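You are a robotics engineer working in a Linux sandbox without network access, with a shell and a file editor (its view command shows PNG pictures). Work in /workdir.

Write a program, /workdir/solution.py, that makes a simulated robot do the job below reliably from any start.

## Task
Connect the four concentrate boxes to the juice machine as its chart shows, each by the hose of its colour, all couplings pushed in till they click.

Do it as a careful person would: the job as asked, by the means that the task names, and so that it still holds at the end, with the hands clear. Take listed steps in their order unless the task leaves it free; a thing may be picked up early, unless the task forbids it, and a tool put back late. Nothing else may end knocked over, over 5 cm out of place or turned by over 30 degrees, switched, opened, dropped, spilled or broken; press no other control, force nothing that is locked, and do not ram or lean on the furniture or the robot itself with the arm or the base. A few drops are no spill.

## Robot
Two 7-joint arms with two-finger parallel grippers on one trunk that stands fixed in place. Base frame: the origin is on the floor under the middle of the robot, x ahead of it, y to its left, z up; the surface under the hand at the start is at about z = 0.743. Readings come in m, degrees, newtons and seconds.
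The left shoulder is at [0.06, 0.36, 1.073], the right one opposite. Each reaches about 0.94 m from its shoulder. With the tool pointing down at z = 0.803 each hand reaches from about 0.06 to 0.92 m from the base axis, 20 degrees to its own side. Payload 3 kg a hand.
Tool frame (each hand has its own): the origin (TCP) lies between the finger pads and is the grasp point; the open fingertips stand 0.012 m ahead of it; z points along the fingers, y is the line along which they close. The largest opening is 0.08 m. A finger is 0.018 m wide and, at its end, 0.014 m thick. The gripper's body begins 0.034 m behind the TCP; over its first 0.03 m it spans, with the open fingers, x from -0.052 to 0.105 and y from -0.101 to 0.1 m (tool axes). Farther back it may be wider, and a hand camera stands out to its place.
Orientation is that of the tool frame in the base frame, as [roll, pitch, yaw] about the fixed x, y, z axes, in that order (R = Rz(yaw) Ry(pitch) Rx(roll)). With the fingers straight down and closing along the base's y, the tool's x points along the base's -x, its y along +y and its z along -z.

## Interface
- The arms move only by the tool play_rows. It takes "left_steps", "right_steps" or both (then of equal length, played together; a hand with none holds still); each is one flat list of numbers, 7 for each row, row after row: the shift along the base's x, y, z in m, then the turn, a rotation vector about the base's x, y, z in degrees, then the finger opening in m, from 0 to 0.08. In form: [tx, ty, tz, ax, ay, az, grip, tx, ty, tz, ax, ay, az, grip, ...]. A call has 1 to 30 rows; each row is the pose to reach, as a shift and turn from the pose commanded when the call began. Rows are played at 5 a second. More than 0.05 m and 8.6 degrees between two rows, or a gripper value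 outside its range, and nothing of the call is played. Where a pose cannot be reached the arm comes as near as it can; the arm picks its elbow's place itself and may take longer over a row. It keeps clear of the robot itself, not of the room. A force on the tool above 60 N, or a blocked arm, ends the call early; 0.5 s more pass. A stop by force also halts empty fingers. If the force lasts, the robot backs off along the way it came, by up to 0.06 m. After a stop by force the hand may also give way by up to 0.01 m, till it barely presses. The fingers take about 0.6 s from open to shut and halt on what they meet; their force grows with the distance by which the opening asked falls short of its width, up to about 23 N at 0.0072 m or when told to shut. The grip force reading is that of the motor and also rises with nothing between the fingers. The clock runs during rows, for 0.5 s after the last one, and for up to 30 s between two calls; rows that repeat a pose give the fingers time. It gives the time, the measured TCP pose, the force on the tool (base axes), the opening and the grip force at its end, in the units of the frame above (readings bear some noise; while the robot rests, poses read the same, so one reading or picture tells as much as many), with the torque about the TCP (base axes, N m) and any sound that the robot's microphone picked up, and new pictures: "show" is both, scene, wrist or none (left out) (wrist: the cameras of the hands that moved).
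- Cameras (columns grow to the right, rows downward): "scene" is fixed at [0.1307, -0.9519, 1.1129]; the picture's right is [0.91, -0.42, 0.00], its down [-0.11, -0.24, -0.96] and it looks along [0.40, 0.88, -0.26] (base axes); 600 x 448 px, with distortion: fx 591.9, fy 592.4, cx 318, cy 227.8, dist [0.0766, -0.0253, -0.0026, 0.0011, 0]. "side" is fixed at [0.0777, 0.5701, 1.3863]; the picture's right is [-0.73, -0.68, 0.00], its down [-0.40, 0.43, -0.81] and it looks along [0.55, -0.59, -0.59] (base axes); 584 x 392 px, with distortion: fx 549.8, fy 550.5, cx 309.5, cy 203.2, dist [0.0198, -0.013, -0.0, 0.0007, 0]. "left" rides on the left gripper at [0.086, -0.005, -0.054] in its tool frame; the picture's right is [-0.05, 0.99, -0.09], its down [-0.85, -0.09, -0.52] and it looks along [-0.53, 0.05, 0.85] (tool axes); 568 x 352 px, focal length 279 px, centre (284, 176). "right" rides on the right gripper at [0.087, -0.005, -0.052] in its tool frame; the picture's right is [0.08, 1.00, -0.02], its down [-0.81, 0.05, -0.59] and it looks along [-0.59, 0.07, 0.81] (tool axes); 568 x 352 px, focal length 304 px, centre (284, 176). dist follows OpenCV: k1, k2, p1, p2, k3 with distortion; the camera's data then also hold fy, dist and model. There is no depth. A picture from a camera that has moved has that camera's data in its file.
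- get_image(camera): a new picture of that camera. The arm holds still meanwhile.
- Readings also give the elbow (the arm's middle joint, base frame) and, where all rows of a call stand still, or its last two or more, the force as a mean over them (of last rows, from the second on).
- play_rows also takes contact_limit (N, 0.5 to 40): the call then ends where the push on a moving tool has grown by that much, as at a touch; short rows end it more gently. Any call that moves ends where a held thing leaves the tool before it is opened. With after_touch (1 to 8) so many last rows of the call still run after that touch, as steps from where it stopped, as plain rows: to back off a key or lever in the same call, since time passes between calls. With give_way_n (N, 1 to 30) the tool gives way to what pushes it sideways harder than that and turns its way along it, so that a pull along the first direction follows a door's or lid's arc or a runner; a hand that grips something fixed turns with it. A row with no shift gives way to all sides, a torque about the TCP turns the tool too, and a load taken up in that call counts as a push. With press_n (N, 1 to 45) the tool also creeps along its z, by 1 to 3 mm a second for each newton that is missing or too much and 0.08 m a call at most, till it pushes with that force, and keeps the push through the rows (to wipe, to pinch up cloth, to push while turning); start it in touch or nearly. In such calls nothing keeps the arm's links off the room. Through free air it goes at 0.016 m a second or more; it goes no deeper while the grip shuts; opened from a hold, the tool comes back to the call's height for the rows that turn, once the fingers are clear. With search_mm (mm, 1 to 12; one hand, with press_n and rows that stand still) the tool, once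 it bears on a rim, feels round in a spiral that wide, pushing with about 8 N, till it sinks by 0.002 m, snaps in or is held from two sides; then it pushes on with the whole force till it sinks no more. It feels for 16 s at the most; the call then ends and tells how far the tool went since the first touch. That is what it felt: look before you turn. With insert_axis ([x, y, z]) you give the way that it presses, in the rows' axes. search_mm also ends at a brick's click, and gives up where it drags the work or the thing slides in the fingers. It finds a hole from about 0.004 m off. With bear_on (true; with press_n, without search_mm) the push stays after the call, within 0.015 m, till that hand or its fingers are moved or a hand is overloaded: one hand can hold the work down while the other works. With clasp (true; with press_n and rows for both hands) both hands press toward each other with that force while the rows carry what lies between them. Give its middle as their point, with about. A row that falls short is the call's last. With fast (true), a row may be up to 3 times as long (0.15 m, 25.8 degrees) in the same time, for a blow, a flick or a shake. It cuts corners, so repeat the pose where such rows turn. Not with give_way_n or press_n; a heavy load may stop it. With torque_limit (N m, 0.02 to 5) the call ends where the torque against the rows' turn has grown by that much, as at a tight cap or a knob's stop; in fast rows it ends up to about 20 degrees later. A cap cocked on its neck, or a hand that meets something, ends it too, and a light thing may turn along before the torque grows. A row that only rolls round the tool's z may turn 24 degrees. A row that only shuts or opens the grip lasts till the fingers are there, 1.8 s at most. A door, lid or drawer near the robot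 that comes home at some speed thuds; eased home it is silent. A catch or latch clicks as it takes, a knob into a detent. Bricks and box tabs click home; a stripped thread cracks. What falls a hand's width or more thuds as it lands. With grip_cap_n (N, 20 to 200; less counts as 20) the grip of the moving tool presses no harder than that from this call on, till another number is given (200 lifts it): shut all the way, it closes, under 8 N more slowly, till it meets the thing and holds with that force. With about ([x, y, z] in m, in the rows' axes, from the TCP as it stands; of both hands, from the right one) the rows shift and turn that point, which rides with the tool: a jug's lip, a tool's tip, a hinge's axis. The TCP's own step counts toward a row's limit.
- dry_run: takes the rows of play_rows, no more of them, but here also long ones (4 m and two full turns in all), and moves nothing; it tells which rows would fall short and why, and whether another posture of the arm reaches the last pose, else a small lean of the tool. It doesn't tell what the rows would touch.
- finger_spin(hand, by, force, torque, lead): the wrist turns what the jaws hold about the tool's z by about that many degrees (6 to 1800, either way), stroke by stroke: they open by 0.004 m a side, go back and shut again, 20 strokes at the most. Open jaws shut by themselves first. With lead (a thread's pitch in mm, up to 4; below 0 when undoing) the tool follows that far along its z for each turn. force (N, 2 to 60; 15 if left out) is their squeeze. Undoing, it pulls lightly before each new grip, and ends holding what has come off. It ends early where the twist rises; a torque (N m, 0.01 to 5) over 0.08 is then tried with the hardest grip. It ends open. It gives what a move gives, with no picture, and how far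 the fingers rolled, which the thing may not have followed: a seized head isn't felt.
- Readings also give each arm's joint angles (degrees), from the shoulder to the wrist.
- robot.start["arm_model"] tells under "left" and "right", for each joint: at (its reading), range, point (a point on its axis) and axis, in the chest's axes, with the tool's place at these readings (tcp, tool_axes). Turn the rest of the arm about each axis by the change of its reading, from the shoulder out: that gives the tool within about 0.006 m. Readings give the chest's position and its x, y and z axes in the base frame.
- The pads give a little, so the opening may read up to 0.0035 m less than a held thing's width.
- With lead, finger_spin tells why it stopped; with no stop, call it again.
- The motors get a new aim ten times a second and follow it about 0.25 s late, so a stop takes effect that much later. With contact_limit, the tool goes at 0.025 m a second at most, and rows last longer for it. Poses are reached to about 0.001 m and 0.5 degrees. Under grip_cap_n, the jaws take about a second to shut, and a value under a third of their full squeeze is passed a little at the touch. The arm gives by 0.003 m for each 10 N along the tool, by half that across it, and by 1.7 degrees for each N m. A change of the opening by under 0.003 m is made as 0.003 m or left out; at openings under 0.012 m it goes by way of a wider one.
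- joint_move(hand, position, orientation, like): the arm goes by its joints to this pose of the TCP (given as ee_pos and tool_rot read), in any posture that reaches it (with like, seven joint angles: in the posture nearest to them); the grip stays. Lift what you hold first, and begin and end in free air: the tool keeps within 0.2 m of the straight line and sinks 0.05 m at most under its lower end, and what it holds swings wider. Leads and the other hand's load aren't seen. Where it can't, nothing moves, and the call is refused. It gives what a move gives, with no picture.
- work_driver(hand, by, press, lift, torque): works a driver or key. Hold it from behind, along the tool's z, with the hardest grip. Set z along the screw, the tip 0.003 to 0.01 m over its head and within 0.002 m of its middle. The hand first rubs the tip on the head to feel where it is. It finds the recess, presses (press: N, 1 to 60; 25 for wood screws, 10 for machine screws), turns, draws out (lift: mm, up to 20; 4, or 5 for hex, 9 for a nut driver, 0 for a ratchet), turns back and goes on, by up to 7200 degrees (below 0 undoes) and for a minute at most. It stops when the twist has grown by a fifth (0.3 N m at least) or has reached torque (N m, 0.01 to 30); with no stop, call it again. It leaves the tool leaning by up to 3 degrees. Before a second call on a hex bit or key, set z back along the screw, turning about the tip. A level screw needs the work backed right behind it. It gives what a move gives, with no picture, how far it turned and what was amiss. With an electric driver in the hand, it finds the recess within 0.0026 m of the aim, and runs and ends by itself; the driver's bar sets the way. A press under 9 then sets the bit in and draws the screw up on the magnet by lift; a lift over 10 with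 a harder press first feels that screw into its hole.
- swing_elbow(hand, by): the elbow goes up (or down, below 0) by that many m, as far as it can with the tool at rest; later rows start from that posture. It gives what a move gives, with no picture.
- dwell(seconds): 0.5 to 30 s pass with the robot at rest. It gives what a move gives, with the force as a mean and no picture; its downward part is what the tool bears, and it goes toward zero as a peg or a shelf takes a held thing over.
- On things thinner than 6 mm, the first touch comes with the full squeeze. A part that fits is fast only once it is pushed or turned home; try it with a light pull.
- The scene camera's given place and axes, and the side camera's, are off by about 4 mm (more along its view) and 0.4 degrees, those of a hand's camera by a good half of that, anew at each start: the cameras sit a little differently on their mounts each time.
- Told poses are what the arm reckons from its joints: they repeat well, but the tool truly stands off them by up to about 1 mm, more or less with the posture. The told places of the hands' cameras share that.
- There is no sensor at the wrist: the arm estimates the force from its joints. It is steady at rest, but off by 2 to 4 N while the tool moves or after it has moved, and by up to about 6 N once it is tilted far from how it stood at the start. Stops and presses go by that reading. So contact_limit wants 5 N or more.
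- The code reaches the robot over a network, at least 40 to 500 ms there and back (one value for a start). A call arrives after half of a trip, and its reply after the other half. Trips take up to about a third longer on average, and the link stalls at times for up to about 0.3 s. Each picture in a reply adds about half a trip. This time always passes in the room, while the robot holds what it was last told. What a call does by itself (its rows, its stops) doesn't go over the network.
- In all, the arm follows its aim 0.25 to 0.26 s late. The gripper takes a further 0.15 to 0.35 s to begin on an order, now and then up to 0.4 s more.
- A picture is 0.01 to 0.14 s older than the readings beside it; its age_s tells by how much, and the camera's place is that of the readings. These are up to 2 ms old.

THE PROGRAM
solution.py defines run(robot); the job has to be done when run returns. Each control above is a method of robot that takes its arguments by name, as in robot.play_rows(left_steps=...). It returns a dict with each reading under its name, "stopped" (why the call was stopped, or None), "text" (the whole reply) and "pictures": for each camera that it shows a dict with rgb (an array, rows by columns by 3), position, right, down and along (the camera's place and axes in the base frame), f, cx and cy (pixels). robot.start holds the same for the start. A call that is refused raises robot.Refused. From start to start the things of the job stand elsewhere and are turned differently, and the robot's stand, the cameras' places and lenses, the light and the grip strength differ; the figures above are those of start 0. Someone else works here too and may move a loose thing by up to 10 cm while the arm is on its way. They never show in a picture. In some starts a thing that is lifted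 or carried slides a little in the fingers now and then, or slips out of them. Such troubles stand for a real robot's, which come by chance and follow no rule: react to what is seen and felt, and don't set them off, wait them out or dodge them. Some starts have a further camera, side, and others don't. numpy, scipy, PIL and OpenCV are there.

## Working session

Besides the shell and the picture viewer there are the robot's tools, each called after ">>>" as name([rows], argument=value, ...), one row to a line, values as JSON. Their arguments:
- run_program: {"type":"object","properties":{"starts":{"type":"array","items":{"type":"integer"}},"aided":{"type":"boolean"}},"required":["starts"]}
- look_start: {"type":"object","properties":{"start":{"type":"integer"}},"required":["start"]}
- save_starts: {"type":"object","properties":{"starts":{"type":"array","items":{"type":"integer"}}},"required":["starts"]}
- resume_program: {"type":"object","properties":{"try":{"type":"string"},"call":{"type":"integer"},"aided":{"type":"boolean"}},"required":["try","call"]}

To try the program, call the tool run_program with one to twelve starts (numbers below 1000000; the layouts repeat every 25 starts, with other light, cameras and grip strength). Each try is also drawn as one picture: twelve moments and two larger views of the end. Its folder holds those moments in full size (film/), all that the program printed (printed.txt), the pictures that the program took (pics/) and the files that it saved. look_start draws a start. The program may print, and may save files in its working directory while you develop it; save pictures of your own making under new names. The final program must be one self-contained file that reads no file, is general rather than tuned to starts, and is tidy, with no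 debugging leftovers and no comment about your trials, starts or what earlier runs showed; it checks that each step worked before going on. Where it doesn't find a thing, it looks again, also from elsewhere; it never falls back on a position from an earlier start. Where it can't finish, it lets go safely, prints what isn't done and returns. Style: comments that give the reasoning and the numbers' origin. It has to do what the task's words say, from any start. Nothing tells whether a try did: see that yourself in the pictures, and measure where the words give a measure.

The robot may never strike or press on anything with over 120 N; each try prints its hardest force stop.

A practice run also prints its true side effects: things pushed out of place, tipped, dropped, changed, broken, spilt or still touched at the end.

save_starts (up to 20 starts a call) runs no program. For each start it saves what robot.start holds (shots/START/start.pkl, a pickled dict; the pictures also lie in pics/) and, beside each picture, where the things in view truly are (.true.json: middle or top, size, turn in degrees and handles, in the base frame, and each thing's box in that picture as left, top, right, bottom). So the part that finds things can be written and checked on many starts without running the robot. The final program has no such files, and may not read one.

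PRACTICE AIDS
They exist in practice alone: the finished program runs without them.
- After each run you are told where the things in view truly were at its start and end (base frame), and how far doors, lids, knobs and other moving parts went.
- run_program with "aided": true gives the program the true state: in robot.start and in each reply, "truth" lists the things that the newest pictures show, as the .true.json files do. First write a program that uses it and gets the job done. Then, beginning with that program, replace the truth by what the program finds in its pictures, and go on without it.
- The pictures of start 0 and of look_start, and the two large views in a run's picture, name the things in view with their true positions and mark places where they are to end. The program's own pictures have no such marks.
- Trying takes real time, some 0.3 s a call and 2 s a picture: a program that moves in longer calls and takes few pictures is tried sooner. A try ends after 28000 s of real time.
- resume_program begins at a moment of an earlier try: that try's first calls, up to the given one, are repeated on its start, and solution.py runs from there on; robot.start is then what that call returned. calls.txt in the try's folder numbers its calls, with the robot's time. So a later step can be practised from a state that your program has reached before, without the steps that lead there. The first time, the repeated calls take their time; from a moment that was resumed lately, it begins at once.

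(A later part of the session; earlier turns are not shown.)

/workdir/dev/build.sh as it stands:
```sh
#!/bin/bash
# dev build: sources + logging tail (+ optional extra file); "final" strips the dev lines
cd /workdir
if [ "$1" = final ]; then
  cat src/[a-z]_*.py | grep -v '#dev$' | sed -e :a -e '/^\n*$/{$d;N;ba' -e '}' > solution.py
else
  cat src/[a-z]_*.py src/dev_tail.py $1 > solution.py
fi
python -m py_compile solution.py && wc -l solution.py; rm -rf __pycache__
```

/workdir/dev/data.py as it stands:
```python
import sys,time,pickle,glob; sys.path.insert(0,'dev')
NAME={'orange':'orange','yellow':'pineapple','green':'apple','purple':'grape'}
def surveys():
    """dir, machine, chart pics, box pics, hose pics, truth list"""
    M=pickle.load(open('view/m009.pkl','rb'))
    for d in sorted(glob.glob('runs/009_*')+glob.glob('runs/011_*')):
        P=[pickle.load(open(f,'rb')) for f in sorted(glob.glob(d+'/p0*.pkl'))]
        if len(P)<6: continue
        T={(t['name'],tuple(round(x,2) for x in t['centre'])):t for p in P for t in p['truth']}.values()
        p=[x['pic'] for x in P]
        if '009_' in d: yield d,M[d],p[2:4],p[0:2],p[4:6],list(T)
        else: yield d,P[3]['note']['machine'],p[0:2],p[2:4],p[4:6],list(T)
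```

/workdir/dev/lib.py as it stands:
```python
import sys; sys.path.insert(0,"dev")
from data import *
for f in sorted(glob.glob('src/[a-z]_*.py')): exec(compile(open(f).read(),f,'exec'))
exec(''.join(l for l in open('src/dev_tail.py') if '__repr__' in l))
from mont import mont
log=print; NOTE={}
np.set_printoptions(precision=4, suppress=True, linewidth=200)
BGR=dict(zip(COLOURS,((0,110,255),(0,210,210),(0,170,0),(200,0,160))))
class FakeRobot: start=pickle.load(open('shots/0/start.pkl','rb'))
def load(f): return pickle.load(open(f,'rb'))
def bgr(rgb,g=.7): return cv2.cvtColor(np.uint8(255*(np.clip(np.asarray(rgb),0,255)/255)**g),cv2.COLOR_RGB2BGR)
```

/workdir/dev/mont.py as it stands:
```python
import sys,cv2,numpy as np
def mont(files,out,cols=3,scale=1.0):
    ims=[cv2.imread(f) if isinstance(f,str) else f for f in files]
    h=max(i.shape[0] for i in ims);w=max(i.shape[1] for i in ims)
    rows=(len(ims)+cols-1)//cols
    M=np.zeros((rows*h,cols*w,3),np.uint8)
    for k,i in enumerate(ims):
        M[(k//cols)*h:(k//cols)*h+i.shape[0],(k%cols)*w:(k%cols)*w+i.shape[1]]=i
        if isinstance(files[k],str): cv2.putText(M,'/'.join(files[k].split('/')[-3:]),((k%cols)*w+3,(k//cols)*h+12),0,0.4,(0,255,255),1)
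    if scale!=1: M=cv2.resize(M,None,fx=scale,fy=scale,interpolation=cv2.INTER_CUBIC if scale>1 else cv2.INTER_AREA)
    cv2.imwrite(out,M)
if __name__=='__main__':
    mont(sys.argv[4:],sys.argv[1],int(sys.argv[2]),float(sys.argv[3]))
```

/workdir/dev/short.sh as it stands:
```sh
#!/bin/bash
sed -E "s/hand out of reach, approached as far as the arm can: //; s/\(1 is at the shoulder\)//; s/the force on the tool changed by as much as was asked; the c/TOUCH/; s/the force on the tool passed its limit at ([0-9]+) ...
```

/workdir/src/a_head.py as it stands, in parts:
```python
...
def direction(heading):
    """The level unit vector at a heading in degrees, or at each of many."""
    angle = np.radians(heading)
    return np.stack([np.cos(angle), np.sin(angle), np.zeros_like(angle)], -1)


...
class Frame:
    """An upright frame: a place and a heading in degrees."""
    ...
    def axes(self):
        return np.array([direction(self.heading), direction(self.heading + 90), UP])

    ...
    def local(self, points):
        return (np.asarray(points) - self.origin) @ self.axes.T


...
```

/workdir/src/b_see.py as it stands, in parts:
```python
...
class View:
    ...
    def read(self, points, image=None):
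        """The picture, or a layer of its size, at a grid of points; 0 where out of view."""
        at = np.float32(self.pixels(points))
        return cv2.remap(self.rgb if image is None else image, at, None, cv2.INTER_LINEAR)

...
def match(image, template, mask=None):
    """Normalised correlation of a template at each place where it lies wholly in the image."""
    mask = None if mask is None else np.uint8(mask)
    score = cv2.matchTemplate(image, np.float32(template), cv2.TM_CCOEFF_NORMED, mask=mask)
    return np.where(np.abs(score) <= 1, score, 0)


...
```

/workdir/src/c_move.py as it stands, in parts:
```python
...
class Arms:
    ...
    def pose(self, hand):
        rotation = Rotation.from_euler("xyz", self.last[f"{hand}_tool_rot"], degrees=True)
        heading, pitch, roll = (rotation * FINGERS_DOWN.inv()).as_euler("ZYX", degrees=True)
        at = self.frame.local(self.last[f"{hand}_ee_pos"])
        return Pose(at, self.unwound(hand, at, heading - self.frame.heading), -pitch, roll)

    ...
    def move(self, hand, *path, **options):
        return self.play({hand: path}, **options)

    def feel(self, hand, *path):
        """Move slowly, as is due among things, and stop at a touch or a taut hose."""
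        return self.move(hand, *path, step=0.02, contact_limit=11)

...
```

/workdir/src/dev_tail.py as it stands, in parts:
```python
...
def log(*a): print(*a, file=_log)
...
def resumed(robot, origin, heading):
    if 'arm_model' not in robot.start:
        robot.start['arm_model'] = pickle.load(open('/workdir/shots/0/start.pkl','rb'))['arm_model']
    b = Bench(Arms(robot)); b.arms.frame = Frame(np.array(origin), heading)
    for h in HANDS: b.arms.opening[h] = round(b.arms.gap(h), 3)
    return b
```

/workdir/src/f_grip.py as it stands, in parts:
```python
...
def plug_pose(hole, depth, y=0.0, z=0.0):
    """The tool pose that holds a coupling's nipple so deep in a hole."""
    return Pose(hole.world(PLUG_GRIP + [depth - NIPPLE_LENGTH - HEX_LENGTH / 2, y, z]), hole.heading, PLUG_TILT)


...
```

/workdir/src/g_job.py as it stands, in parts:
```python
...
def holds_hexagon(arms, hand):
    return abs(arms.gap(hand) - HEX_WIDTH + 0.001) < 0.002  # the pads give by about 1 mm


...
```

>>> run_program(starts=[202,206,216,224], aided=true)

```text
start 202: the program ran to its end; ended at 1198 s after 426 calls; force stops 0; side effects: none; picture: runs/016_start202/film.png
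truly, at the start (base frame, m): orange hose middle [0.593, -0.114, 0.74]; orange coupling middle [0.656, 0.161, 0.744], turned -14.0 degrees; orange coupling middle [0.587, -0.4, 0.744], turned 86.0 degrees; green hose middle [0.44, -0.269, 0.74]; green coupling middle [0.46, 0.015, 0.744], turned 102.0 degrees; green coupling middle [0.422, -0.553, 0.744], turned 154.0 degrees; purple hose middle [0.543, -0.286, 0.742]; purple coupling middle [0.582, -0.008, 0.745], turned -87.0 degrees; purple coupling middle [0.507, -0.563, 0.744], turned -170.0 degrees; yellow hose middle [0.492, -0.168, 0.74]; yellow coupling middle [0.509, 0.117, 0.744], turned 142.0 degrees; yellow coupling middle [0.474, -0.454, 0.744], turned 167.0 degrees; apple concentrate box middle [0.758, 0.029, 0.83], turned -79.0 degrees; orange concentrate box middle [0.811, 0.193, 0.83], turned -64.0 degrees; grape concentrate box middle [0.721, -0.494, 0.83], turned -102.0 degrees; pineapple concentrate box middle [0.728, -0.643, 0.83], turned -106.0 degrees
truly, at the end (base frame, m): orange hose middle [0.607, 0.002, 0.758]; orange coupling middle [0.741, 0.182, 0.785], turned 42.0 degrees; orange coupling middle [0.695, -0.197, 0.785], turned 119.0 degrees; green hose middle [0.584, -0.123, 0.762]; green coupling middle [0.725, 0.046, 0.785], turned -69.0 degrees; green coupling middle [0.682, -0.313, 0.785], turned 31.0 degrees; purple hose middle [0.561, -0.303, 0.756]; purple coupling middle [0.702, -0.139, 0.785], turned -116.0 degrees; purple coupling middle [0.657, -0.495, 0.785], turned 103.0 degrees; yellow hose middle [0.552, -0.435, 0.762]; yellow coupling middle [0.689, -0.255, 0.785], turned -98.0 degrees; yellow coupling middle [0.645, -0.633, 0.785], turned 136.0 degrees

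start 206: the program ran to its end; ended at 1254 s after 446 calls; force stops 1, the hardest at 60 N; side effects: none; picture: runs/016_start206/film.png
truly, at the start (base frame, m): orange hose middle [0.613, -0.057, 0.749]; orange coupling middle [0.613, 0.229, 0.753], turned 172.0 degrees; orange coupling middle [0.613, -0.343, 0.753], turned 140.0 degrees; green hose middle [0.483, -0.097, 0.751]; green coupling middle [0.421, 0.173, 0.753], turned -12.0 degrees; green coupling middle [0.481, -0.381, 0.753], turned 155.0 degrees; purple hose middle [0.625, -0.135, 0.751]; purple coupling middle [0.69, 0.143, 0.753], turned 160.0 degrees; purple coupling middle [0.578, -0.417, 0.753], turned 5.0 degrees; yellow hose middle [0.495, 0.003, 0.75]; yellow coupling middle [0.511, 0.285, 0.753], turned -5.0 degrees; yellow coupling middle [0.527, -0.269, 0.754], turned -68.0 degrees; apple concentrate box middle [0.746, 0.27, 0.839], turned -64.0 degrees; orange concentrate box middle [0.753, 0.471, 0.839], turned -29.0 degrees; grape concentrate box middle [0.746, -0.248, 0.839], turned -99.0 degrees; pineapple concentrate box middle [0.783, -0.461, 0.839], turned -122.0 degrees
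truly, at the end (base frame, m): orange hose middle [0.522, 0.169, 0.758]; orange coupling middle [0.503, 0.425, 0.753], turned 157.0 degrees; orange coupling middle [0.712, 0.026, 0.794], turned 162.0 degrees; green hose middle [0.589, 0.084, 0.775]; green coupling middle [0.708, 0.275, 0.794], turned -8.0 degrees; green coupling middle [0.712, -0.09, 0.794], turned -94.0 degrees; purple hose middle [0.58, -0.063, 0.765]; purple coupling middle [0.711, 0.084, 0.794], turned 90.0 degrees; purple coupling middle [0.705, -0.238, 0.794], turned 105.0 degrees; yellow hose middle [0.596, -0.224, 0.769]; yellow coupling middle [0.712, -0.032, 0.794], turned -33.0 degrees; yellow coupling middle [0.713, -0.41, 0.794], turned -167.0 degrees
Not done: the orange hose isn't connected to the box.

start 216: the program ran to its end; ended at 1237 s after 426 calls; force stops 0; side effects: none; picture: runs/016_start216/film.png
truly, at the start (base frame, m): orange hose middle [0.674, -0.074, 0.753]; orange coupling middle [0.688, 0.212, 0.756], turned 169.0 degrees; orange coupling middle [0.682, -0.357, 0.756], turned -7.0 degrees; green hose middle [0.602, -0.255, 0.752]; green coupling middle [0.549, 0.026, 0.756], turned -79.0 degrees; green coupling middle [0.648, -0.538, 0.756], turned 162.0 degrees; purple hose middle [0.683, -0.179, 0.752]; purple coupling middle [0.781, 0.085, 0.756], turned 80.0 degrees; purple coupling middle [0.685, -0.449, 0.756], turned -164.0 degrees; yellow hose middle [0.564, -0.01, 0.752]; yellow coupling middle [0.673, 0.253, 0.756], turned 102.0 degrees; yellow coupling middle [0.484, -0.28, 0.756], turned 161.0 degrees; grape concentrate box middle [0.8, -0.354, 0.842], turned -117.0 degrees; apple concentrate box middle [0.875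, 0.127, 0.842], turned -146.0 degrees; pineapple concentrate box middle [0.783, -0.525, 0.842], turned -139.0 degrees; orange concentrate box middle [0.808, 0.321, 0.842], turned -55.0 degrees
truly, at the end (base frame, m): orange hose middle [0.689, 0.108, 0.773]; orange coupling middle [0.811, 0.295, 0.796], turned 86.0 degrees; orange coupling middle [0.785, -0.095, 0.797], turned 87.0 degrees; green hose middle [0.66, -0.035, 0.77]; green coupling middle [0.791, 0.121, 0.797], turned 59.0 degrees; green coupling middle [0.776, -0.21, 0.797], turned 101.0 degrees; purple hose middle [0.652, -0.199, 0.772]; purple coupling middle [0.79, -0.037, 0.797], turned 55.0 degrees; purple coupling middle [0.764, -0.375, 0.797], turned 2.0 degrees; yellow hose middle [0.647, -0.327, 0.771]; yellow coupling middle [0.781, -0.153, 0.797], turned -94.0 degrees; yellow coupling middle [0.753, -0.51, 0.797], turned -110.0 degrees
Not done: the orange hose isn't connected to the box.

start 224: the program ran to its end; ended at 978 s after 387 calls; force stops 0; side effects: none; picture: runs/016_start224/film.png
truly, at the start (base frame, m): orange hose middle [0.601, -0.027, 0.738]; orange coupling middle [0.601, 0.259, 0.741], turned 170.0 degrees; orange coupling middle [0.581, -0.313, 0.742], turned -97.0 degrees; green hose middle [0.431, -0.19, 0.737]; green coupling middle [0.376, 0.091, 0.741], turned 87.0 degrees; green coupling middle [0.463, -0.475, 0.741], turned 116.0 degrees; purple hose middle [0.554, -0.107, 0.737]; purple coupling middle [0.553, 0.173, 0.741], turned -16.0 degrees; purple coupling middle [0.64, -0.375, 0.741], turned 158.0 degrees; yellow hose middle [0.501, 0.033, 0.737]; yellow coupling middle [0.511, 0.319, 0.741], turned -14.0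 degrees; yellow coupling middle [0.513, -0.253, 0.741], turned 175.0 degrees; grape concentrate box middle [0.749, -0.337, 0.827], turned -98.0 degrees; apple concentrate box middle [0.727, 0.14, 0.827], turned -61.0 degrees; orange concentrate box middle [0.733, 0.342, 0.827], turned -133.0 degrees; pineapple concentrate box middle [0.761, -0.516, 0.827], turned -130.0 degrees
truly, at the end (base frame, m): orange hose middle [0.559, 0.11, 0.754]; orange coupling middle [0.679, 0.28, 0.782], turned 40.0 degrees; orange coupling middle [0.693, -0.037, 0.782], turned -157.0 degrees; green hose middle [0.561, -0.005, 0.758]; green coupling middle [0.684, 0.162, 0.782], turned -68.0 degrees; green coupling middle [0.698, -0.153, 0.782], turned 131.0 degrees; purple hose middle [0.58, -0.169, 0.756]; purple coupling middle [0.69, 0.021, 0.782], turned -26.0 degrees; purple coupling middle [0.708, -0.341, 0.782], turned -122.0 degrees; yellow hose middle [0.53, -0.263, 0.756]; yellow coupling middle [0.696, -0.096, 0.782], turned 84.0 degrees; yellow coupling middle [0.608, -0.441, 0.784], turned -10.0 degrees
Not done: the yellow hose isn't connected to the box.
```

```bash
cd /workdir; cat > dev/sum.sh <<'EOF'
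#!/bin/bash
# one line per step of each try
for d in runs/$1*; do echo "== $d $(grep -oE 'real [0-9:]+' $d/log.txt | sed -n '1p;$p' | tr '\n' ' ') untwist $(grep -c untwist $d/log.txt) reach $(grep -c 'out of reach' $d/log.txt)"
python - $d <<'PY'
import sys,re
out=[];c=''
for l in open(sys.argv[1]+'/log.txt'):
    m=re.match(r'  c(\d+)',l)
    if m: c=m[1]
    if l.startswith('plan'): out.append('P'+l[5:6])
    elif l.startswith('NEXT'): w=l.split(); out.append('| c%s %s'%(c,'none' if w[1]=='None' else w[1][0]+w[1].split('/')[1][0]))
    elif l.startswith('GRIP'): out.append(l.split()[1][0].upper()+('free' if '->' in l else ''))
    elif l.startswith('take failed'): out.append('TAKE!')
    elif l.startswith('  depth'): out.append('+' if 'True' in l else '-')
    elif l.startswith('plug') and 'NONE' in l: out.append('NONE!')
    elif l.startswith('closer') and '[]' in l: out.append('GONE!')
    elif l.startswith('NOTE'): out.append(l[5:].strip())
    elif 'out of reach' in l: out.append('reach%s!'%c)
    elif 'passed its limit' in l: out.append('OVER%s!'%c)
    elif re.search('left the|slip|thud',l): out.append('slip%s!'%c)
print(' '.join(out))
PY
done
EOF
chmod +x dev/sum.sh; dev/sum.sh 016; for s in 206 216 224; do echo $s; grep -E '^boxes|^plan' runs/016_start$s/log.txt | sed -E 's/0\.[0-9]+ h[0-9]+ //g; s/0\././g' | cut -c1-150; done
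```

```text
== runs/016_start202 real 09:42:33 real 10:07:46  untwist 9 reach 3
Po Py Pg Pp Po | c57 ob Rfree | c71 ob L - - + | c95 om R + | c114 pb R + | c132 pm Rfree | c146 pm R + | c166 yb R - - - - - + | c198 ym Lfree | c212 ym R + reach227! reach228! reach228! | c232 gb R - + | c252 gm Rfree | c266 gm Rfree | c280 gm Lfree | c294 gm Lfree | c308 gm Lfree | c322 gm Rfree | c336 gm Lfree | c350 gm Rfree | c364 gm Lfree | c378 gm Lfree | c392 gm Lfree | c407 gm R +
== runs/016_start206 real 09:42:34 real 10:13:17  untwist 8 reach 4
Po Py Pg Py P
 Pp P
 | c57 pb R + reach72! | c76 pm Rfree | c90 pm Rfree | c104 pm L + | c122 ob Rfree | c136 ob Lfree | c150 ob Rfree TAKE! | c161 om Rfree TAKE! | c172 om Lfree | c187 om R - + | c207 ym R + | c227 yb Rfree | c242 yb R + reach257! reach258! reach258! | c262 gm Rfree | c277 gb Rfree | c291 gb L + | c309 gm Lfree | c323 gm Rfree | c337 ob L NONE! P
 | c355 ob L NONE! P
 | c373 ob L NONE! P
 | c391 gm L + | c410 ob L NONE! P
 | c428 ob L OVER435! NONE! P

== runs/016_start216 real 09:42:34 real 10:14:40  untwist 9 reach 0
Po Py Po Py Pg Pp Pg | c73 pm Lfree | c87 pm L - + | c106 pb Rfree TAKE! | c117 pb Rfree | c131 pb Rfree slip143! slip143! | c145 ob L - - - - - - NONE! slip173! Po | c191 gm R - + | c211 gb Rfree | c225 gb L + | c243 yb Rfree | c257 yb R - - - - - - - - - - - + | c308 ym R + | c327 om Lfree | c341 om Lfree | c356 om L - - - + | c383 pb R + | c402 none | c405 none | c408 none | c411 none | c414 none | c417 none | c420 none | c423 none
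== runs/016_start224 real 09:42:32 real 10:06:46  untwist 6 reach 0
Po Py Po Pp Pg Py | c60 pm R - + | c80 pb Rfree | c94 pb R - + | c113 ob Rfree | c128 ob L - + | c147 om Lfree | c161 om R - - - + | c186 ym L - - - - - + | c219 yb R - - NONE! Py | c252 gb R - - - - - + | c284 gm L - - - - - + | c317 yb GONE! | c322 yb GONE! | c327 none | c330 none | c333 yb Rfree TAKE! | c344 none | c347 yb GONE! | c352 none | c355 none | c358 none | c361 none | c364 yb Rfree | c378 yb Rfree TAKE!
206
boxes .042 .475 60 | .032 .272 25 | .014 -.244 -10 | .049 -.457 -32
plan orange z8 n18 > .067 .403 51 ; orange z17 n35 > .084 .488 0 ; green z8 n21 > .081 .309 2 ; orange z8 n10 > .078 .458 7 ; orange z8 n10 > .083 .41
plan yellow z8 n18 > .076 -.401 -10 ; yellow z8 n7 > .082 -.413 -2 ; purple z8 n20 > .084 -.268 -1
boxes .085 .438 50 | .034 .268 22 | .013 -.244 -10 | .063 -.400 -11
plan green z8 n19 > .082 .297 2
plan yellow z8 n9 > .081 -.412 -2 ; purple z8 n20 > .083 -.268 -1
boxes .086 .437 50 | .088 .289 2 | .013 -.244 -10 | .072 -.407 -1
plan 
plan purple z8 n20 > .083 -.268 -1
boxes .086 .437 50 | .087 .289 2 | .072 -.263 -1 | .072 -.407 0
plan 
boxes .085 .437 50 | .085 .289 3 | .061 -.251 -11 | .070 -.407 -1
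plan 
boxes .084 .436 50 | .084 .286 3 | .061 -.252 -11 | .070 -.407 -1
plan 
boxes .083 .437 50 | .084 .286 4 | .061 -.252 -11 | .070 -.407 -1
plan 
boxes .084 .436 50 | .084 .285 4 | .061 -.251 -11 | .070 -.407 -1
plan 
boxes .085 .437 50 | .084 .285 5 | .061 -.252 -11 | .070 -.407 -1
plan 
216
boxes -.027 .447 39 | .057 .258 -52 | .021 -.230 -23 | .016 -.402 -45
plan orange z8 n19 > .023 .402 19 ; orange z8 n19 > .082 .424 1 ; green z11* n29 > .064 .209 -1
plan yellow z8 n16 > .045 -.364 -26 ; yellow z8* n21 > .084 -.405 -1 ; purple z8 n22 > .085 -.261 -0
boxes .009 .396 19 | .058 .258 -51 | .021 -.230 -23 | .047 -.370 -26
plan orange z8 n20 > .081 .413 2 ; green z11* n28 > .065 .210 -1
plan yellow z8* n20 > .082 -.410 -2 ; purple z8 n22 > .085 -.261 -0
boxes .078 .414 0 | .058 .259 -51 | .021 -.230 -23 | .076 -.387 3
plan green z11* n28 > .066 .210 -2
plan purple z8 n22 > .085 -.261 -0
boxes .079 .414 0 | .063 .247 -36 | .078 -.254 0 | .076 -.387 3
plan green z11* n21 > .065 .206 -1
boxes .078 .414 0 | -.045 .320 1 | .064 .227 -13 | .078 -.254 0 | .076 -.387 3
boxes .030 .405 18 | .066 .226 -13 | .079 -.254 0 | .077 -.387 3
plan orange z8 n17 > .081 .425 1 ; green z8 n9 > .066 .210 -1
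boxes .079 .423 0 | .065 .226 -13 | .079 -.254 0 | .077 -.387 3
224
boxes .039 .405 -46 | .024 .204 27 | .034 -.276 -10 | .040 -.455 -42
plan orange z8* n37 > -.043 .351 6 ; green z17 n25 > .084 .256 2 ; orange z17 n30 > .086 .372 1
plan yellow z8 n18 > .057 -.394 -25 ; yellow z8* n18 > .081 -.430 -1 ; purple z8* n18 > .084 -.316 -2
boxes .009 .366 -20 | .022 .204 27 | .032 -.275 -10 | .071 -.405 -23
plan orange z17 n21 > .082 .346 -1 ; green z17 n24 > .084 .245 1
plan purple z17 n13 > .078 -.279 0 ; yellow z8* n16 > .083 -.439 -1 ; yellow z8 n3 > .083 -.435 -2
boxes .071 .346 0 | .022 .204 27 | .074 -.276 0 | .072 -.408 -22
plan green z17 n22 > .080 .242 1
plan yellow z8* n16 > .085 -.442 0 ; yellow z8 n5 > .085 -.449 5 ; yellow z8* n5 > .084 -.439 1
boxes .072 .346 0 | .066 .223 7 | .075 -.276 0 | .083 -.423 -3
boxes .072 .346 0 | .067 .223 7 | .084 -.277 0 | .062 -.423 -1
plan yellow z8 n5 > .077 -.423 -1
boxes .073 .347 0 | .068 .223 7 | .085 -.277 0 | .076 -.423 -1
```

```bash
cd /workdir && cat > dev/seg.sh <<'EOF'
#!/bin/bash
# log lines of a try from one call to another
awk -v a=$2 -v b=$3 '{ if (match($1,/^c[0-9]+$/)) c=substr($1,2)+0; if (c>=a && c<=b) print }' runs/$1/log.txt | sed -E 's/ real [0-9:]+ picture//; s/ t[0-9]+\.[0-9] / /; s/([ [-])0\./\1./g' | dev/short.sh ${4:-200}
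EOF
chmod +x dev/seg.sh; dev/seg.sh 016_start216 150 175; dev/seg.sh 016_start224 224 238
```

```text
 c150 l [-.1311 .303 .04 ] 87 30 -0 F [-1.8,-.4,-1.7] g .034 J -34 -1 47 110 {cl11} 
 c151 l [-.1307 .3011 .0164] 87 30 0 F [-1.6,.5,-.4] g .034 J -33 0 46 110 {cl7} 
 c152 l [-.1307 .3013 .0163] 87 30 0 F [-1.3,.6,-.7] g .0173 J -33 0 46 110 
 c153 l [-.0712 .4146 .0652] 0 30 0 F [-1.0,-2.4,-.8] g .017 J 2 -34 0 30 {cl11} 
 c154 l [-.0657 .4138 .0573] 0 30 0 F [-1.1,-2.1,-.7] g .017 J 2 -34 0 30 {cl11} 
 c155 l [-.0475 .4138 .0561] 0 30 0 F [1.4,-1.8,-1.7] g .017 J 4 -33 1 28 {cl7} TOUCH 
 c156 l [-.0412 .413 .0569] 0 29 1 F [-1.5,-1.1,-.7] g .017 J 5 -32 4 27 {pr28,se6} SANK; the comm ['went: [.0039,-.0011,.0003]']
 depth [ .0098 -.001 .0004] False
 c157 l [-.0407 .413 .0567] -0 28 1 F [-34.7,1.2,6.1] g .017 J 6 -31 6 26 {pr35} 
 depth [ .0103 -.001 .0002] False
 c158 p035_left
 c159 l [-.0602 .4132 .0563] -0 29 1 F [.0,-1.5,-1.4] g .017 J 3 -32 1 28 MISS .011 
 c160 l [-.0668 .4136 .0561] -0 30 0 F [.1,-1.9,-1.0] g .017 J 1 -33 -1 29 {cl11} 
 c161 l [-.0469 .4137 .0557] -0 30 -0 F [2.4,-2.5,-2.1] g .017 J 4 -32 1 27 {cl7} TOUCH 
 c162 l [-.0415 .4102 .0625] 0 28 0 F [-5.0,.5,-9.3] g .0173 J 6 -30 6 25 {pr28,se6} ['went: [.0038,-.0037,.0071]']
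 depth [ .0095 -.0038 .006 ] False
 c163 l [-.0405 .4113 .0606] 0 27 0 F [-35.7,5.6,-7.0] g .0173 J 6 -29 7 25 {pr35} 
 depth [ .0105 -.0027 .0041] False
 c164 p036_left
 c165 l [-.0577 .408 .0664] 0 29 0 F [1.8,-.6,-10.4] g .0173 J 4 -30 3 26 MISS .014 
 c166 l [-.0652 .4177 .0603] -0 31 0 F [1.0,-3.8,-4.6] g .017 J 1 -31 -1 27 MISS .004 {cl11} 
 c167 l [-.0429 .4204 .0592] 0 30 0 F [-2.1,-2.2,-1.2] g .017 J 4 -30 2 25 {cl7} TOUCH 
 c168 l [-.0413 .4162 .0626] 1 29 -1 F [-7.9,2.9,-8.5] g .017 J 5 -28 3 24 {pr28,se6} ['went: [.0014,-.0041,.0035]']
 depth [.0097 .0022 .0061] False
 c169 l [-.0405 .4169 .0612] 1 28 -0 F [-34.7,7.2,-4.8] g .017 J 6 -28 5 24 {pr35} 
 depth [.0105 .0029 .0047] False
 c170 p037_left
 c171 l [-.0578 .4133 .0682] 1 29 -1 F [2.0,-2.0,-8.8] g .017 J 4 -29 1 25 MISS .015 
 c172 l [-.0652 .4103 .0613] 0 30 -0 F [-.7,-1.7,-7.5] g .017 J 0 -29 -1 27 {cl11} TOUCH 
plug orange/box NONE
 c173 l [-.0905 .3639 .0897] 37 30 -1 F [-.3,-1.5,-1.4] g .0 J -28 -17 12 68 {cl11} the held thing left the tool; the commanded pose is now the 
 c174 l [-.0913 .3648 .0657] 37 30 -1 F [.0,-1.3,-.2] g .0 J -28 -17 11 68 {cl11} TOUCH 
 c175 l [-.0913 .3648 .0657] 37 30 -1 F [.9,-1.0,-.8] g .014 J -28 -17 10 68 
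 c224 r [-.2058 -.2421 .0155] -51 30 -0 F [-1.1,-.6,-.8] g .0342 J -51 -28 -9 104 {cl7} 
 c225 r [-.2059 -.242 .0156] -51 30 -0 F [-1.2,-.4,-.8] g .0171 J -51 -28 -9 104 
 c226 r [-.0661 -.4148 .0663] -3 30 0 F [.0,.9,.1] g .0171 J -20 -79 -21 67 {cl11} 
 c227 r [-.061 -.4163 .0565] -3 30 -0 F [.1,-.2,-.3] g .0171 J -21 -75 -22 64 {cl11} 
 c228 r [-.0414 -.4161 .057 ] -3 30 0 F [-.2,1.5,-3.2] g .0171 J -12 -99 -17 87 {cl7} TOUCH 
 c229 r [-.0298 -.4202 .0584] -3 28 0 F [-3.6,2.1,-2.5] g .0171 J -25 -106 -26 102 {pr28,se6} SANK; the comm ['went: [.0091,-.0037,.0019]']
 depth [ .0163 -.0032 .0019] False
 c230 r [-.0294 -.4206 .0585] -3 27 0 F [-34.9,3.8,1.4] g .0171 J -28 -107 -28 105 {pr35} 
 depth [ .0167 -.0035 .002 ] False
 c231 p045_right
 c232 r [-.0474 -.4194 .0576] -3 28 0 F [2.5,3.1,-1.9] g .0171 J -21 -102 -22 94 MISS .012 
 c233 r [-.0572 -.4169 .0547] -3 29 -0 F [-3.9,1.8,-2.5] g .0171 J -4 -99 -12 82 {cl11} TOUCH 
plug yellow/box NONE
 c234 r [-.0575 -.4165 .0586] -3 28 0 F [-1.8,1.0,-3.5] g .0171 J -14 -99 -18 86 {cl11} TOUCH 
 c235 r [-.0554 -.4173 .0546] -3 29 -0 F [-.1,-.2,-.9] g .0171 J 0 -97 -11 78 {cl11} TOUCH 
 c236 r [-.0567 -.4167 .0549] -3 29 -0 F [-.1,.2,-1.8] g .0313 J 0 -98 -10 79 
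 c237 r [-.1196 -.4166 .2489] -3 29 -0 F [-.2,.3,-1.7] g .0313 J 80 -32 9 9 
 c238 l [-.263 .2748 .4743] 0 17 0 F [-1.3,-.1,-.7] g .08 J 6 -3 63 27 
 c238 r [-.263 -.2641 .4754] -0 17 0 F [-.7,-.9,-.4] g .0798 J 147 -32 72 28 
 untwist right [147.1 -32.8]
```

```bash
cd /workdir && cat > dev/t8.py <<'EOF'
from lib import *
import re
for d in sorted(glob.glob('runs/%s*'%sys.argv[1])):
    L=open(d+'/log.txt').read().split('\n'); last=sorted(glob.glob(d+'/p*.pkl'))[-2:]
    fin=[t for f in last for t in load(f)['truth']]
    for i,l in enumerate(L):
        if l.startswith('NEXT'): end=l.split()[1]
        if 'picture' in l and L[i-1].startswith('  depth'):
            P=load(f'{d}/{l.split()[-1]}.pkl'); m=Frame(*P['note']['machine']); h=l.split('_')[-1]; tcp=m.local(P['state'][h+'_ee_pos'])
            name=end.split('/')[0]+' coupling'
            def near(T): 
                c=[t for t in T if t['name']==name]
                return min(c,key=lambda t:np.linalg.norm(m.local(t['centre'])-tcp)) if c else None
            a,b=near(P['truth']),near(fin)
            print(d[-3:],l.split()[0],end,'tcp',tcp*1000,'cpl-tcp',a and np.round((m.local(a['centre'])-tcp)*1000,1),'cpl-final',a and b and np.round((m.local(a['centre'])-m.local(b['centre']))*1000,1), a and a.get('size'))
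EOF
python dev/t8.py 016
```

```text
202 c83 orange/box tcp [-32.1593 409.4725  54.9   ] cpl-tcp [19.2  0.4 -6.1] cpl-final [-4.  -0.5 -1. ] [0.018, 0.018, 0.056]
202 c178 yellow/box tcp [ -28.8934 -413.0605   59.2   ] cpl-tcp [18.5 -1.9 -8.4] cpl-final [-5.5 -4.7  1. ] [0.018, 0.018, 0.056]
202 c184 yellow/box tcp [ -28.2073 -411.2635   59.2   ] cpl-tcp [17.5 -1.7 -8.4] cpl-final [-5.7 -2.7  1. ] [0.018, 0.018, 0.056]
216 c158 orange/box tcp [-40.6817 413.0459  56.7   ] cpl-tcp [22.4  0.6 -7.9] cpl-final [ 2.7 -8.8  0. ] [0.018, 0.018, 0.056]
216 c164 orange/box tcp [-40.5404 411.2514  60.6   ] cpl-tcp [21.4  1.3 -9.8] cpl-final [ 1.8 -9.9  2. ] [0.018, 0.018, 0.056]
216 c170 orange/box tcp [-40.4814 416.8734  61.2   ] cpl-tcp [ 20.9   0.6 -10.4] cpl-final [ 1.4 -4.9  2. ] [0.018, 0.018, 0.056]
216 c270 yellow/box tcp [ -47.5675 -390.3711   59.    ] cpl-tcp [16.2  2.5 -6.2] cpl-final [-15.8  -3.2   3. ] [0.018, 0.018, 0.056]
216 c276 yellow/box tcp [ -47.4508 -395.6783   61.5   ] cpl-tcp [16.4  2.8 -5.7] cpl-final [-15.4  -8.2   6. ] [0.018, 0.018, 0.056]
216 c282 yellow/box tcp [ -35.8916 -383.233    56.2   ] cpl-tcp [16.   2.3 -5.4] cpl-final [-4.3  3.7  1. ] [0.018, 0.018, 0.056]
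216 c288 yellow/box tcp [ -35.0304 -401.8227   57.    ] cpl-tcp [15.5  2.8 -5.2] cpl-final [ -3.9 -14.3   2. ] [0.018, 0.018, 0.056]
216 c294 yellow/box tcp [ -35.2178 -395.6183   56.1   ] cpl-tcp [15.2  2.6 -5.3] cpl-final [-4.4 -8.4  1. ] [0.018, 0.018, 0.056]
216 c369 orange/machine tcp [-41.3526  29.0094  55.6   ] cpl-tcp [22.2  1.3 -5.8] cpl-final [-2.9 -1.2  0. ] [0.018, 0.018, 0.056]
224 c173 orange/machine tcp [-34.1107  30.4779  56.7   ] cpl-tcp [18.1 -0.3 -7.5] cpl-final [-4.   0.1  0. ] [0.018, 0.018, 0.056]
224 c199 yellow/machine tcp [-37.935  -30.3257  57.2   ] cpl-tcp [22.9  1.4 -8. ] cpl-final [-4.   0.1  0. ] [0.018, 0.018, 0.056]
224 c205 yellow/machine tcp [-34.9369 -30.4304  56.7   ] cpl-tcp [21.9  1.4 -7.5] cpl-final [-2.   0.1  0. ] [0.018, 0.018, 0.056]
224 c231 yellow/box tcp [ -29.4488 -420.5596   58.5   ] cpl-tcp [18.7  0.2 -8.3] cpl-final [100.3 -49.5  -1. ] [0.018, 0.018, 0.056]
224 c264 green/box tcp [-38.4835 220.4462  59.6   ] cpl-tcp [18.2  2.  -9.4] cpl-final [-6.2 -6.8  1. ] [0.018, 0.018, 0.056]
224 c270 green/box tcp [-35.7129 228.1542  59.8   ] cpl-tcp [17.7  1.2 -9.6] cpl-final [-4.   0.1  1. ] [0.018, 0.018, 0.056]
224 c297 green/machine tcp [-35.6653 -88.5403  56.    ] cpl-tcp [20.6  1.6 -6.8] cpl-final [-4.  -0.9  0. ] [0.018, 0.018, 0.056]
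224 c303 green/machine tcp [-35.0622 -88.4614  58.3   ] cpl-tcp [20.   1.5 -8.1] cpl-final [-4.  -0.9  1. ] [0.018, 0.018, 0.056]
```

```bash
cd /workdir && dev/seg.sh 016_start224 68 77;  dev/seg.sh 016_start224 195 212; grep -E '^machine|^table' runs/016_start224/log.txt
```

```text
 c68 r [-.0634 .087 .0558] -0 30 -0 F [.0,.6,-.3] g .0171 J -32 28 4 22 {cl11} 
 c69 r [-.0427 .0874 .0563] -0 30 -0 F [-.9,.8,-1.6] g .0171 J -32 29 7 20 {cl7} TOUCH 
 c70 r [-.035 .0875 .0581] -0 28 -1 F [-3.3,-.2,-.5] g .0171 J -32 28 11 21 {pr28,se6} SANK; the comm ['went: [.0072,.0005,.0016]']
 depth [.014 .0005 .0016] False
 c71 r [-.0312 .0881 .0572] -0 27 -1 F [-34.8,-8.8,5.1] g .0171 J -32 27 12 21 {pr35} ['heard: snap']
 depth [.0178 .0011 .0007] True
plug purple/machine CLICK
 c72 r [-.0312 .0877 .0572] 0 28 -1 F [-7.9,3.1,-3.6] g .0171 J -32 27 11 20 MISS .009 
 c73 r [-.0312 .0877 .0573] 0 28 -1 F [-2.9,.5,-.6] g .0342 J -31 27 11 20 
 c74 r [-.044 .0852 .0994] -1 28 -0 F [-.2,1.3,-3.5] g .0342 J -35 26 12 21 
 c75 r [-.044 .0853 .0993] -1 28 -0 F [-.2,1.2,-3.5] g .0481 J -35 26 12 21 
 c76 r [-.1204 .0857 .2495] -1 28 -0 F [-1.3,.3,-.6] g .0481 J -59 12 22 31 
 c77 l [-.2811 .2744 .4364] 0 -7 -0 F [-.8,-1.4,.0] g .08 J 27 15 85 12 
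 c77 r [-.2812 -.2654 .4371] 0 -7 -0 F [-.4,1.7,-.9] g .08 J -140 21 89 -21 
 untwist right [-140.9 21.2]
 c195 l [-.064 -.0286 .0566] 0 30 -0 F [-.4,.4,.0] g .0171 J 153 -8 14 59 {cl11} 
 c196 l [-.0485 -.0293 .0564] -0 30 -0 F [-.7,.6,-.7] g .0171 J 154 -7 16 57 {cl7} TOUCH 
 c197 l [-.0388 -.0295 .0578] -0 29 1 F [-1.3,1.4,-2.2] g .0171 J 155 -6 19 55 {pr28,se6} SANK; the comm ['went: [.0097,.0002,.0014]']
 depth [ .0102 -.0005 .0013] False
 c198 l [-.0379 -.0303 .0572] -0 28 1 F [-35.3,8.7,4.6] g .0171 J 155 -5 20 55 {pr35} 
 depth [ .0111 -.0013 .0007] False
 c199 p040_left
 c200 l [-.056 -.029 .0576] 0 29 1 F [.2,.1,-.7] g .0171 J 152 -1 17 53 MISS .012 
 c201 l [-.0644 -.0296 .0563] -0 30 0 F [-.5,1.2,-.4] g .0171 J 151 -1 15 54 {cl11} 
 c202 l [-.0459 -.0285 .0562] 0 30 -0 F [-.9,.7,-.8] g .0171 J 152 0 15 53 {cl7} TOUCH 
 c203 l [-.0371 -.0298 .0585] -0 27 3 F [.9,-.3,-1.6] g .0171 J 152 1 23 50 {pr28,se6} SANK; the comm ['went: [.0084,-.0006,.0026]']
 depth [ .0119 -.0008 .002 ] False
 c204 l [-.0349 -.0304 .0567] -0 26 3 F [-35.4,10.7,3.0] g .0171 J 153 1 25 49 {pr35} 
 depth [ .0141 -.0014 .0002] False
 c205 p041_left
 c206 l [-.0529 -.0303 .058 ] -0 27 3 F [-1.0,.1,-.9] g .0171 J 149 5 22 48 MISS .012 
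 c207 l [-.0636 -.0238 .0574] 0 30 -0 F [.0,.0,-1.7] g .0171 J 148 6 14 49 {cl11} 
 c208 l [-.0515 -.024 .056 ] 0 30 -0 F [-.5,1.7,-.2] g .0171 J 149 6 15 48 {cl7} TOUCH 
 c209 l [-.039 -.0289 .0581] 0 28 1 F [-1.6,.7,-1.7] g .0168 J 149 7 19 46 {pr28,se6} SANK; the comm ['went: [.0127,-.0039,.0019]']
 depth [.01 .0001 .0016] False
 c210 l [-.0341 -.0298 .0568] 0 28 1 F [-36.0,9.5,4.5] g .0171 J 149 8 21 46 {pr35} ['heard: snap']
 depth [ .0149 -.0008 .0003] True
plug yellow/machine CLICK
 c211 l [-.0343 -.0288 .0572] -0 28 1 F [-7.3,-4.3,-4.1] g .0171 J 150 8 20 45 MISS .009 
 c212 l [-.0343 -.0289 .0574] -0 28 1 F [-1.0,-.1,-.5] g .0339 J 150 8 20 45 
machine Frame(origin=array([ 0.7061, -0.0666,  0.733 ]), heading=np.float64(2.0))
table True -0.00019999999999996756 0.7328
```

```bash
cd /workdir && cat > dev/exp.py <<'EOF'
def run(robot):
    b = resumed(robot, [0.7061,-0.0666,0.7328], 2.0); a = b.arms; h='right'; a.opening[h]=0
    ax = list(a.frame.axes[0]); hole=Frame(np.array([0,.087,.05])); X=direction(0)
    def T(tag):
        r=robot.get_image(camera=h)
        c=min((a.frame.local(t['centre']) for t in r['truth'] if t['name']=='purple coupling'),key=lambda c:np.linalg.norm(c-a.pose(h).at),default=np.zeros(3))
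        log('T',tag,np.round(c*1000,1),np.round((c-a.pose(h).at)*1000,1),a.last.get(h+'_mean force'),a.last[h+'_torque'],'clicks',a.clicks,[l for l in r['text'].split('\n') if 'heard' in l])
    def enter(y=0,z=0,f=14):
        a.feel(h, plug_pose(hole,-.015,y,z)); a.move(h, plug_pose(hole,.025,y,z), step=.003, contact_limit=7)
        a.move(h, hold=11, press_n=f, search_mm=6, insert_axis=ax); T('search')
    def pull():
        for f in (6,10,14,18,22,26,30):
            x=a.pose(h).at[0]
            a.move(h, hold=6, press_n=f, give_way_n=2, insert_axis=[-v for v in ax]); T('pull %d'%f)
            if a.pose(h).at[0]<-.05: break
    enter()
    for f in (14,18,22,26,30,35):
        n=a.clicks
        a.move(h, hold=10, press_n=f, give_way_n=2, insert_axis=ax); T('gw %d'%f)
        if a.clicks>n: break
    pull()
    if not holds_hexagon(a,h): return
    enter(.003,0,22); pull()
    enter(-.003,.002,22)
    a.move(h, hold=15, press_n=30, give_way_n=2, insert_axis=ax); T('gw30')
EOF
dev/build.sh dev/exp.py
```

```text
1217 solution.py
```

>>> resume_program(try="016_start224", call=68, aided=true)

```text
start 224: the program ran to its end; ended at 254 s after 40 calls; force stops 0; side effects: ju grape a is still touched; picture: runs/017_start224/film.png
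truly, at the start (base frame, m): orange hose middle [0.601, -0.027, 0.738]; orange coupling middle [0.601, 0.259, 0.741], turned 170.0 degrees; orange coupling middle [0.581, -0.313, 0.742], turned -97.0 degrees; green hose middle [0.431, -0.19, 0.737]; green coupling middle [0.376, 0.091, 0.741], turned 87.0 degrees; green coupling middle [0.463, -0.475, 0.741], turned 116.0 degrees; purple hose middle [0.554, -0.107, 0.737]; purple coupling middle [0.553, 0.173, 0.741], turned -16.0 degrees; purple coupling middle [0.64, -0.375, 0.741], turned 158.0 degrees; yellow hose middle [0.501, 0.033, 0.737]; yellow coupling middle [0.511, 0.319, 0.741], turned -14.0 degrees; yellow coupling middle [0.513, -0.253, 0.741], turned 175.0 degrees; grape concentrate box middle [0.749, -0.337, 0.827], turned -98.0 degrees; apple concentrate box middle [0.727, 0.14, 0.827], turned -61.0 degrees; orange concentrate box middle [0.733, 0.342, 0.827], turned -133.0 degrees; pineapple concentrate box middle [0.761, -0.516, 0.827], turned -130.0 degrees
truly, at the end (base frame, m): orange hose middle [0.602, -0.027, 0.737]; orange coupling middle [0.601, 0.259, 0.741], turned 178.0 degrees; orange coupling middle [0.581, -0.313, 0.742], turned -97.0 degrees; green hose middle [0.431, -0.19, 0.737]; green coupling middle [0.376, 0.091, 0.741], turned 87.0 degrees; green coupling middle [0.463, -0.475, 0.741], turned 116.0 degrees; purple hose middle [0.559, -0.136, 0.745]; purple coupling middle [0.674, 0.024, 0.789], turned -1.0 degrees; purple coupling middle [0.643, -0.378, 0.741], turned -159.0 degrees; yellow hose middle [0.493, 0.03, 0.737]; yellow coupling middle [0.509, 0.316, 0.741], turned 172.0 degrees; yellow coupling middle [0.512, -0.254, 0.741], turned -168.0 degrees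; apple concentrate box middle [0.772, 0.16, 0.827], turned -81.0 degrees; orange concentrate box middle [0.771, 0.285, 0.827], turned -87.0 degrees; grape concentrate box middle [0.791, -0.336, 0.827], turned -87.0 degrees
```

```bash
cd /workdir; dev/seg.sh 017_start224 0 100 | sed -E 's/ J [-0-9 ]+/ /'
```

```text
 c1 r [-.0642 .0867 .0568] 0 30 -0 F [.0,.6,-1.1] g .0171 {cl11} 
 c2 r [-.0433 .0874 .0565] -0 30 0 F [-2.3,-.8,-2.1] g .0171 {cl7} TOUCH 
 c3 r [-.0372 .0868 .057 ] 0 29 0 F [-1.2,1.2,-2.3] g .0171 {pr14,se6} SANK; the comm ['went: [.0055,-.0004,.0007]']
T search [-18.1 87.3 49.2] [19.1 .5 -7.8] [-9.87,-.78,-1.34] [-.23,-.26,-.07] clicks 0 []
 c4 r [-.037 .0867 .0572] 0 29 0 F [-12.5,-.3,-1.7] g .0171 {pr14,gw2} 
T gw 14 [-18.1 87.3 50.2] [18.9 .5 -7. ] [-12.94,-.79,-1.03] [-.21,-.2,-.1] clicks 0 []
 c5 r [-.0365 .0869 .0574] 0 29 0 F [-16.6,-.4,-.9] g .0171 {pr18,gw2} 
T gw 18 [-18.1 87.3 50.2] [18.4 .4 -7.2] [-17.44,-.83,-.67] [-.23,-.19,-.1] clicks 0 []
 c6 r [-.0359 .0866 .0578] 1 28 0 F [-20.9,.3,-2.0] g .0171 {pr22,gw2} 
T gw 22 [-17.1 87.2 50.2] [18.8 .6 -7.6] [-21.14,-.69,-1.28] [-.27,-.17,-.06] clicks 0 []
 c7 r [-.0315 .0869 .0577] 0 28 0 F [-24.5,-1.2,-1.8] g .0171 {pr26,gw2} ['heard: snap']
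T gw 26 [-13. 88.1 50.2] [18.5 1.3 -7.5] [-23.36,-1.22,-2.0] [-.2,-.19,-.14] clicks 1 []
 c8 r [-.0317 .0866 .0574] 0 29 1 F [5.1,1.2,-2.1] g .0171 {pr6,gw2} 
T pull 6 [-13.1 87.1 50.2] [18.6 .6 -7.2] [3.8,3.22,-4.4] [-.18,-.25,-.03] clicks 1 []
 c9 r [-.0317 .0866 .0573] 0 30 1 F [11.2,3.3,-2.7] g .0171 {pr10,gw2} 
T pull 10 [-13.1 87.1 49.2] [18.6 .6 -8.1] [9.44,2.36,-2.55] [-.16,-.24,.04] clicks 1 []
 c10 r [-.0317 .0867 .0572] 0 30 1 F [13.4,1.2,-3.0] g .0171 {pr14,gw2} 
T pull 14 [-13. 88.1 49.2] [18.7 1.4 -8. ] [13.16,2.26,-3.16] [-.17,-.26,-.01] clicks 1 []
 c11 r [-.0318 .0867 .0572] 0 30 1 F [17.1,1.9,-3.8] g .0171 {pr18,gw2} 
T pull 18 [-13. 88.1 49.2] [18.8 1.4 -8. ] [17.33,2.45,-3.83] [-.17,-.29,-.03] clicks 1 []
 c12 r [-.0351 .0868 .0571] 0 30 1 F [17.0,.4,-1.5] g .0171 {pr22,gw2} 
T pull 22 [-16.1 87.2 49.2] [19. .4 -7.9] [19.15,1.88,-2.64] [-.15,-.38,-.05] clicks 1 []
 c13 r [-.0633 .0885 .0564] 0 28 1 F [1.5,.9,-1.9] g .0171 {pr26,gw2} ['heard: pop']
T pull 26 [-44. 89.2 48.2] [19.2 .7 -8.2] [3.82,-.82,-1.76] [-.09,.02,.0] clicks 1 []
 c14 r [-.0641 .0888 .0556] 0 30 -0 F [-1.4,.8,-.2] g .0171 {cl11} 
 c15 r [-.0475 .0902 .0559] -0 30 0 F [-1.5,1.7,-.9] g .0171 {cl7} TOUCH 
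 c16 r [-.0373 .0869 .055 ] 0 29 -0 F [-4.6,-.3,-3.0] g .0171 {pr22,se6} SANK; the comm ['went: [.0102,-.0028,-.0009]']
T search [-19.1 87.3 48.2] [18.2 .5 -6.8] [-10.07,-.72,-.97] [-.1,-.43,.02] clicks 1 []
 c17 r [-.0391 .0869 .0547] 0 29 -0 F [4.7,.1,-2.8] g .0171 {pr6,gw2} 
T pull 6 [-20.1 87.4 48.2] [19. .4 -6.5] [4.73,.66,-3.5] [-.11,-.41,.09] clicks 1 []
 c18 r [-.0463 .0882 .0544] 0 29 -0 F [1.2,.8,-1.3] g .0171 {pr10,gw2} 
T pull 10 [-27. 88.6 47.2] [19.2 .4 -7.2] [5.16,.73,-2.9] [-.24,-.01,.08] clicks 1 []
 c19 r [-.0625 .0884 .0544] 0 29 -1 F [2.2,1.8,-1.6] g .0171 {pr14,gw2} 
T pull 14 [-43. 89.2 47.2] [19.4 .7 -7.2] [2.13,1.52,-1.4] [-.32,.1,-.11] clicks 1 []
 c20 r [-.0628 .0836 .0585] -0 30 0 F [.2,1.6,-2.0] g .0171 {cl11} 
 c21 r [-.0472 .0843 .0584] -0 30 0 F [-2.2,-.1,-1.2] g .0171 {cl7} TOUCH 
 c22 r [-.047 .0912 .0611] 0 29 -0 F [-10.2,-1.4,-4.7] g .0171 {pr22,se6} ['went: [.0001,.0071,.0027]']
T search [-28.9 91.7 56.2] [18.1 .5 -4.9] [-9.42,.28,-.71] [-.17,-.09,-.07] clicks 1 []
 c23 r [-.0469 .0921 .0613] -0 29 -1 F [-29.9,-1.6,-1.1] g .0171 {pr30,gw2} 
T gw30 [-28.9 91.7 56.2] [18. -.4 -5.1] [-28.92,-2.58,-1.16] [-.15,.09,-.13] clicks 1 []
```

```bash
cd /workdir; cat > dev/plugs.py <<'EOF'
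import sys,re,glob
for d in sorted(glob.glob('runs/%s*'%sys.argv[1])):
    L=open(d+'/log.txt').read().split('\n'); out=[]
    for i,l in enumerate(L):
        if l.startswith('NEXT'): e=l.split()[1]; first=True
        if l.startswith('GRIP'): h=l.split()[1][0].upper()
        if l.startswith('  depth'):
            v=[round(1000*float(x),1) for x in re.search(r'\[(.*?)\]',l)[1].split()]
            if first: out.append(' | %s%s %s'%(e[0],e.split('/')[1][0],h)); first=False
            if 'True' in l or 'search' in L[i-1]: out.append(' %s(%.0f %.1f %.1f)'%('+' if 'True' in l else '',*v))
    print(d[5:],''.join(out))
EOF
python dev/plugs.py 016
```

```text
016_start202  | ob L (12 -0.2 -1.6) +(16 0.4 0.7) | om R +(21 0.6 0.7) | pb R +(23 -2.4 1.1) | pm R +(20 0.7 0.9) | yb R (16 -3.6 2.9) (20 -5.9 2.8) (23 -5.6 2.0) +(27 -6.5 1.0) | ym R +(21 0.2 -0.2) | gb R (12 5.4 -0.2) +(17 6.7 0.3) | gm R +(22 -0.6 0.8)
016_start206  | pb R +(21 1.0 2.8) | pm L +(22 1.8 0.2) | om R (6 1.6 1.2) +(12 2.5 -0.4) | ym R +(13 2.8 0.7) | yb R +(22 1.6 2.9) | gb L +(15 3.3 -0.1) | gm L +(21 1.8 0.7)
016_start216  | pm L (5 1.1 1.9) +(13 0.7 0.1) | ob L (10 -1.0 0.4) (10 -3.8 6.0) (10 2.2 6.1) | gm R (11 1.3 1.1) +(15 1.6 -0.2) | gb L +(14 2.4 0.9) | yb R (4 4.4 3.3) (4 -1.2 5.7) (13 9.6 0.6) (15 -10.2 1.7) (16 -2.3 -0.4) (18 6.0 -1.1) +(22 5.8 -0.9) | ym R +(15 1.5 -0.5) | om L (7 0.3 -0.9) (9 1.2 -0.1) +(11 0.5 -0.9) | pb R +(18 4.4 0.2)
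016_start224  | pm R (14 0.5 1.6) +(18 1.1 0.7) | pb R (23 1.5 1.1) +(27 1.2 0.3) | ob L (16 0.6 1.0) +(20 1.1 -0.3) | om R (14 1.0 0.5) (15 0.9 -0.2) +(19 0.7 -0.8) | ym L (10 -0.5 1.3) (12 -0.8 2.0) (10 0.1 1.6) +(15 -0.8 0.3) | yb R (16 -3.2 1.9) | gb R (20 3.5 2.7) (24 13.3 3.2) (25 15.6 3.6) +(31 17.8 2.8) | gm L (12 0.1 0.5) (13 -0.1 2.4) (12 1.3 0.4) +(18 -0.5 -0.4)
```

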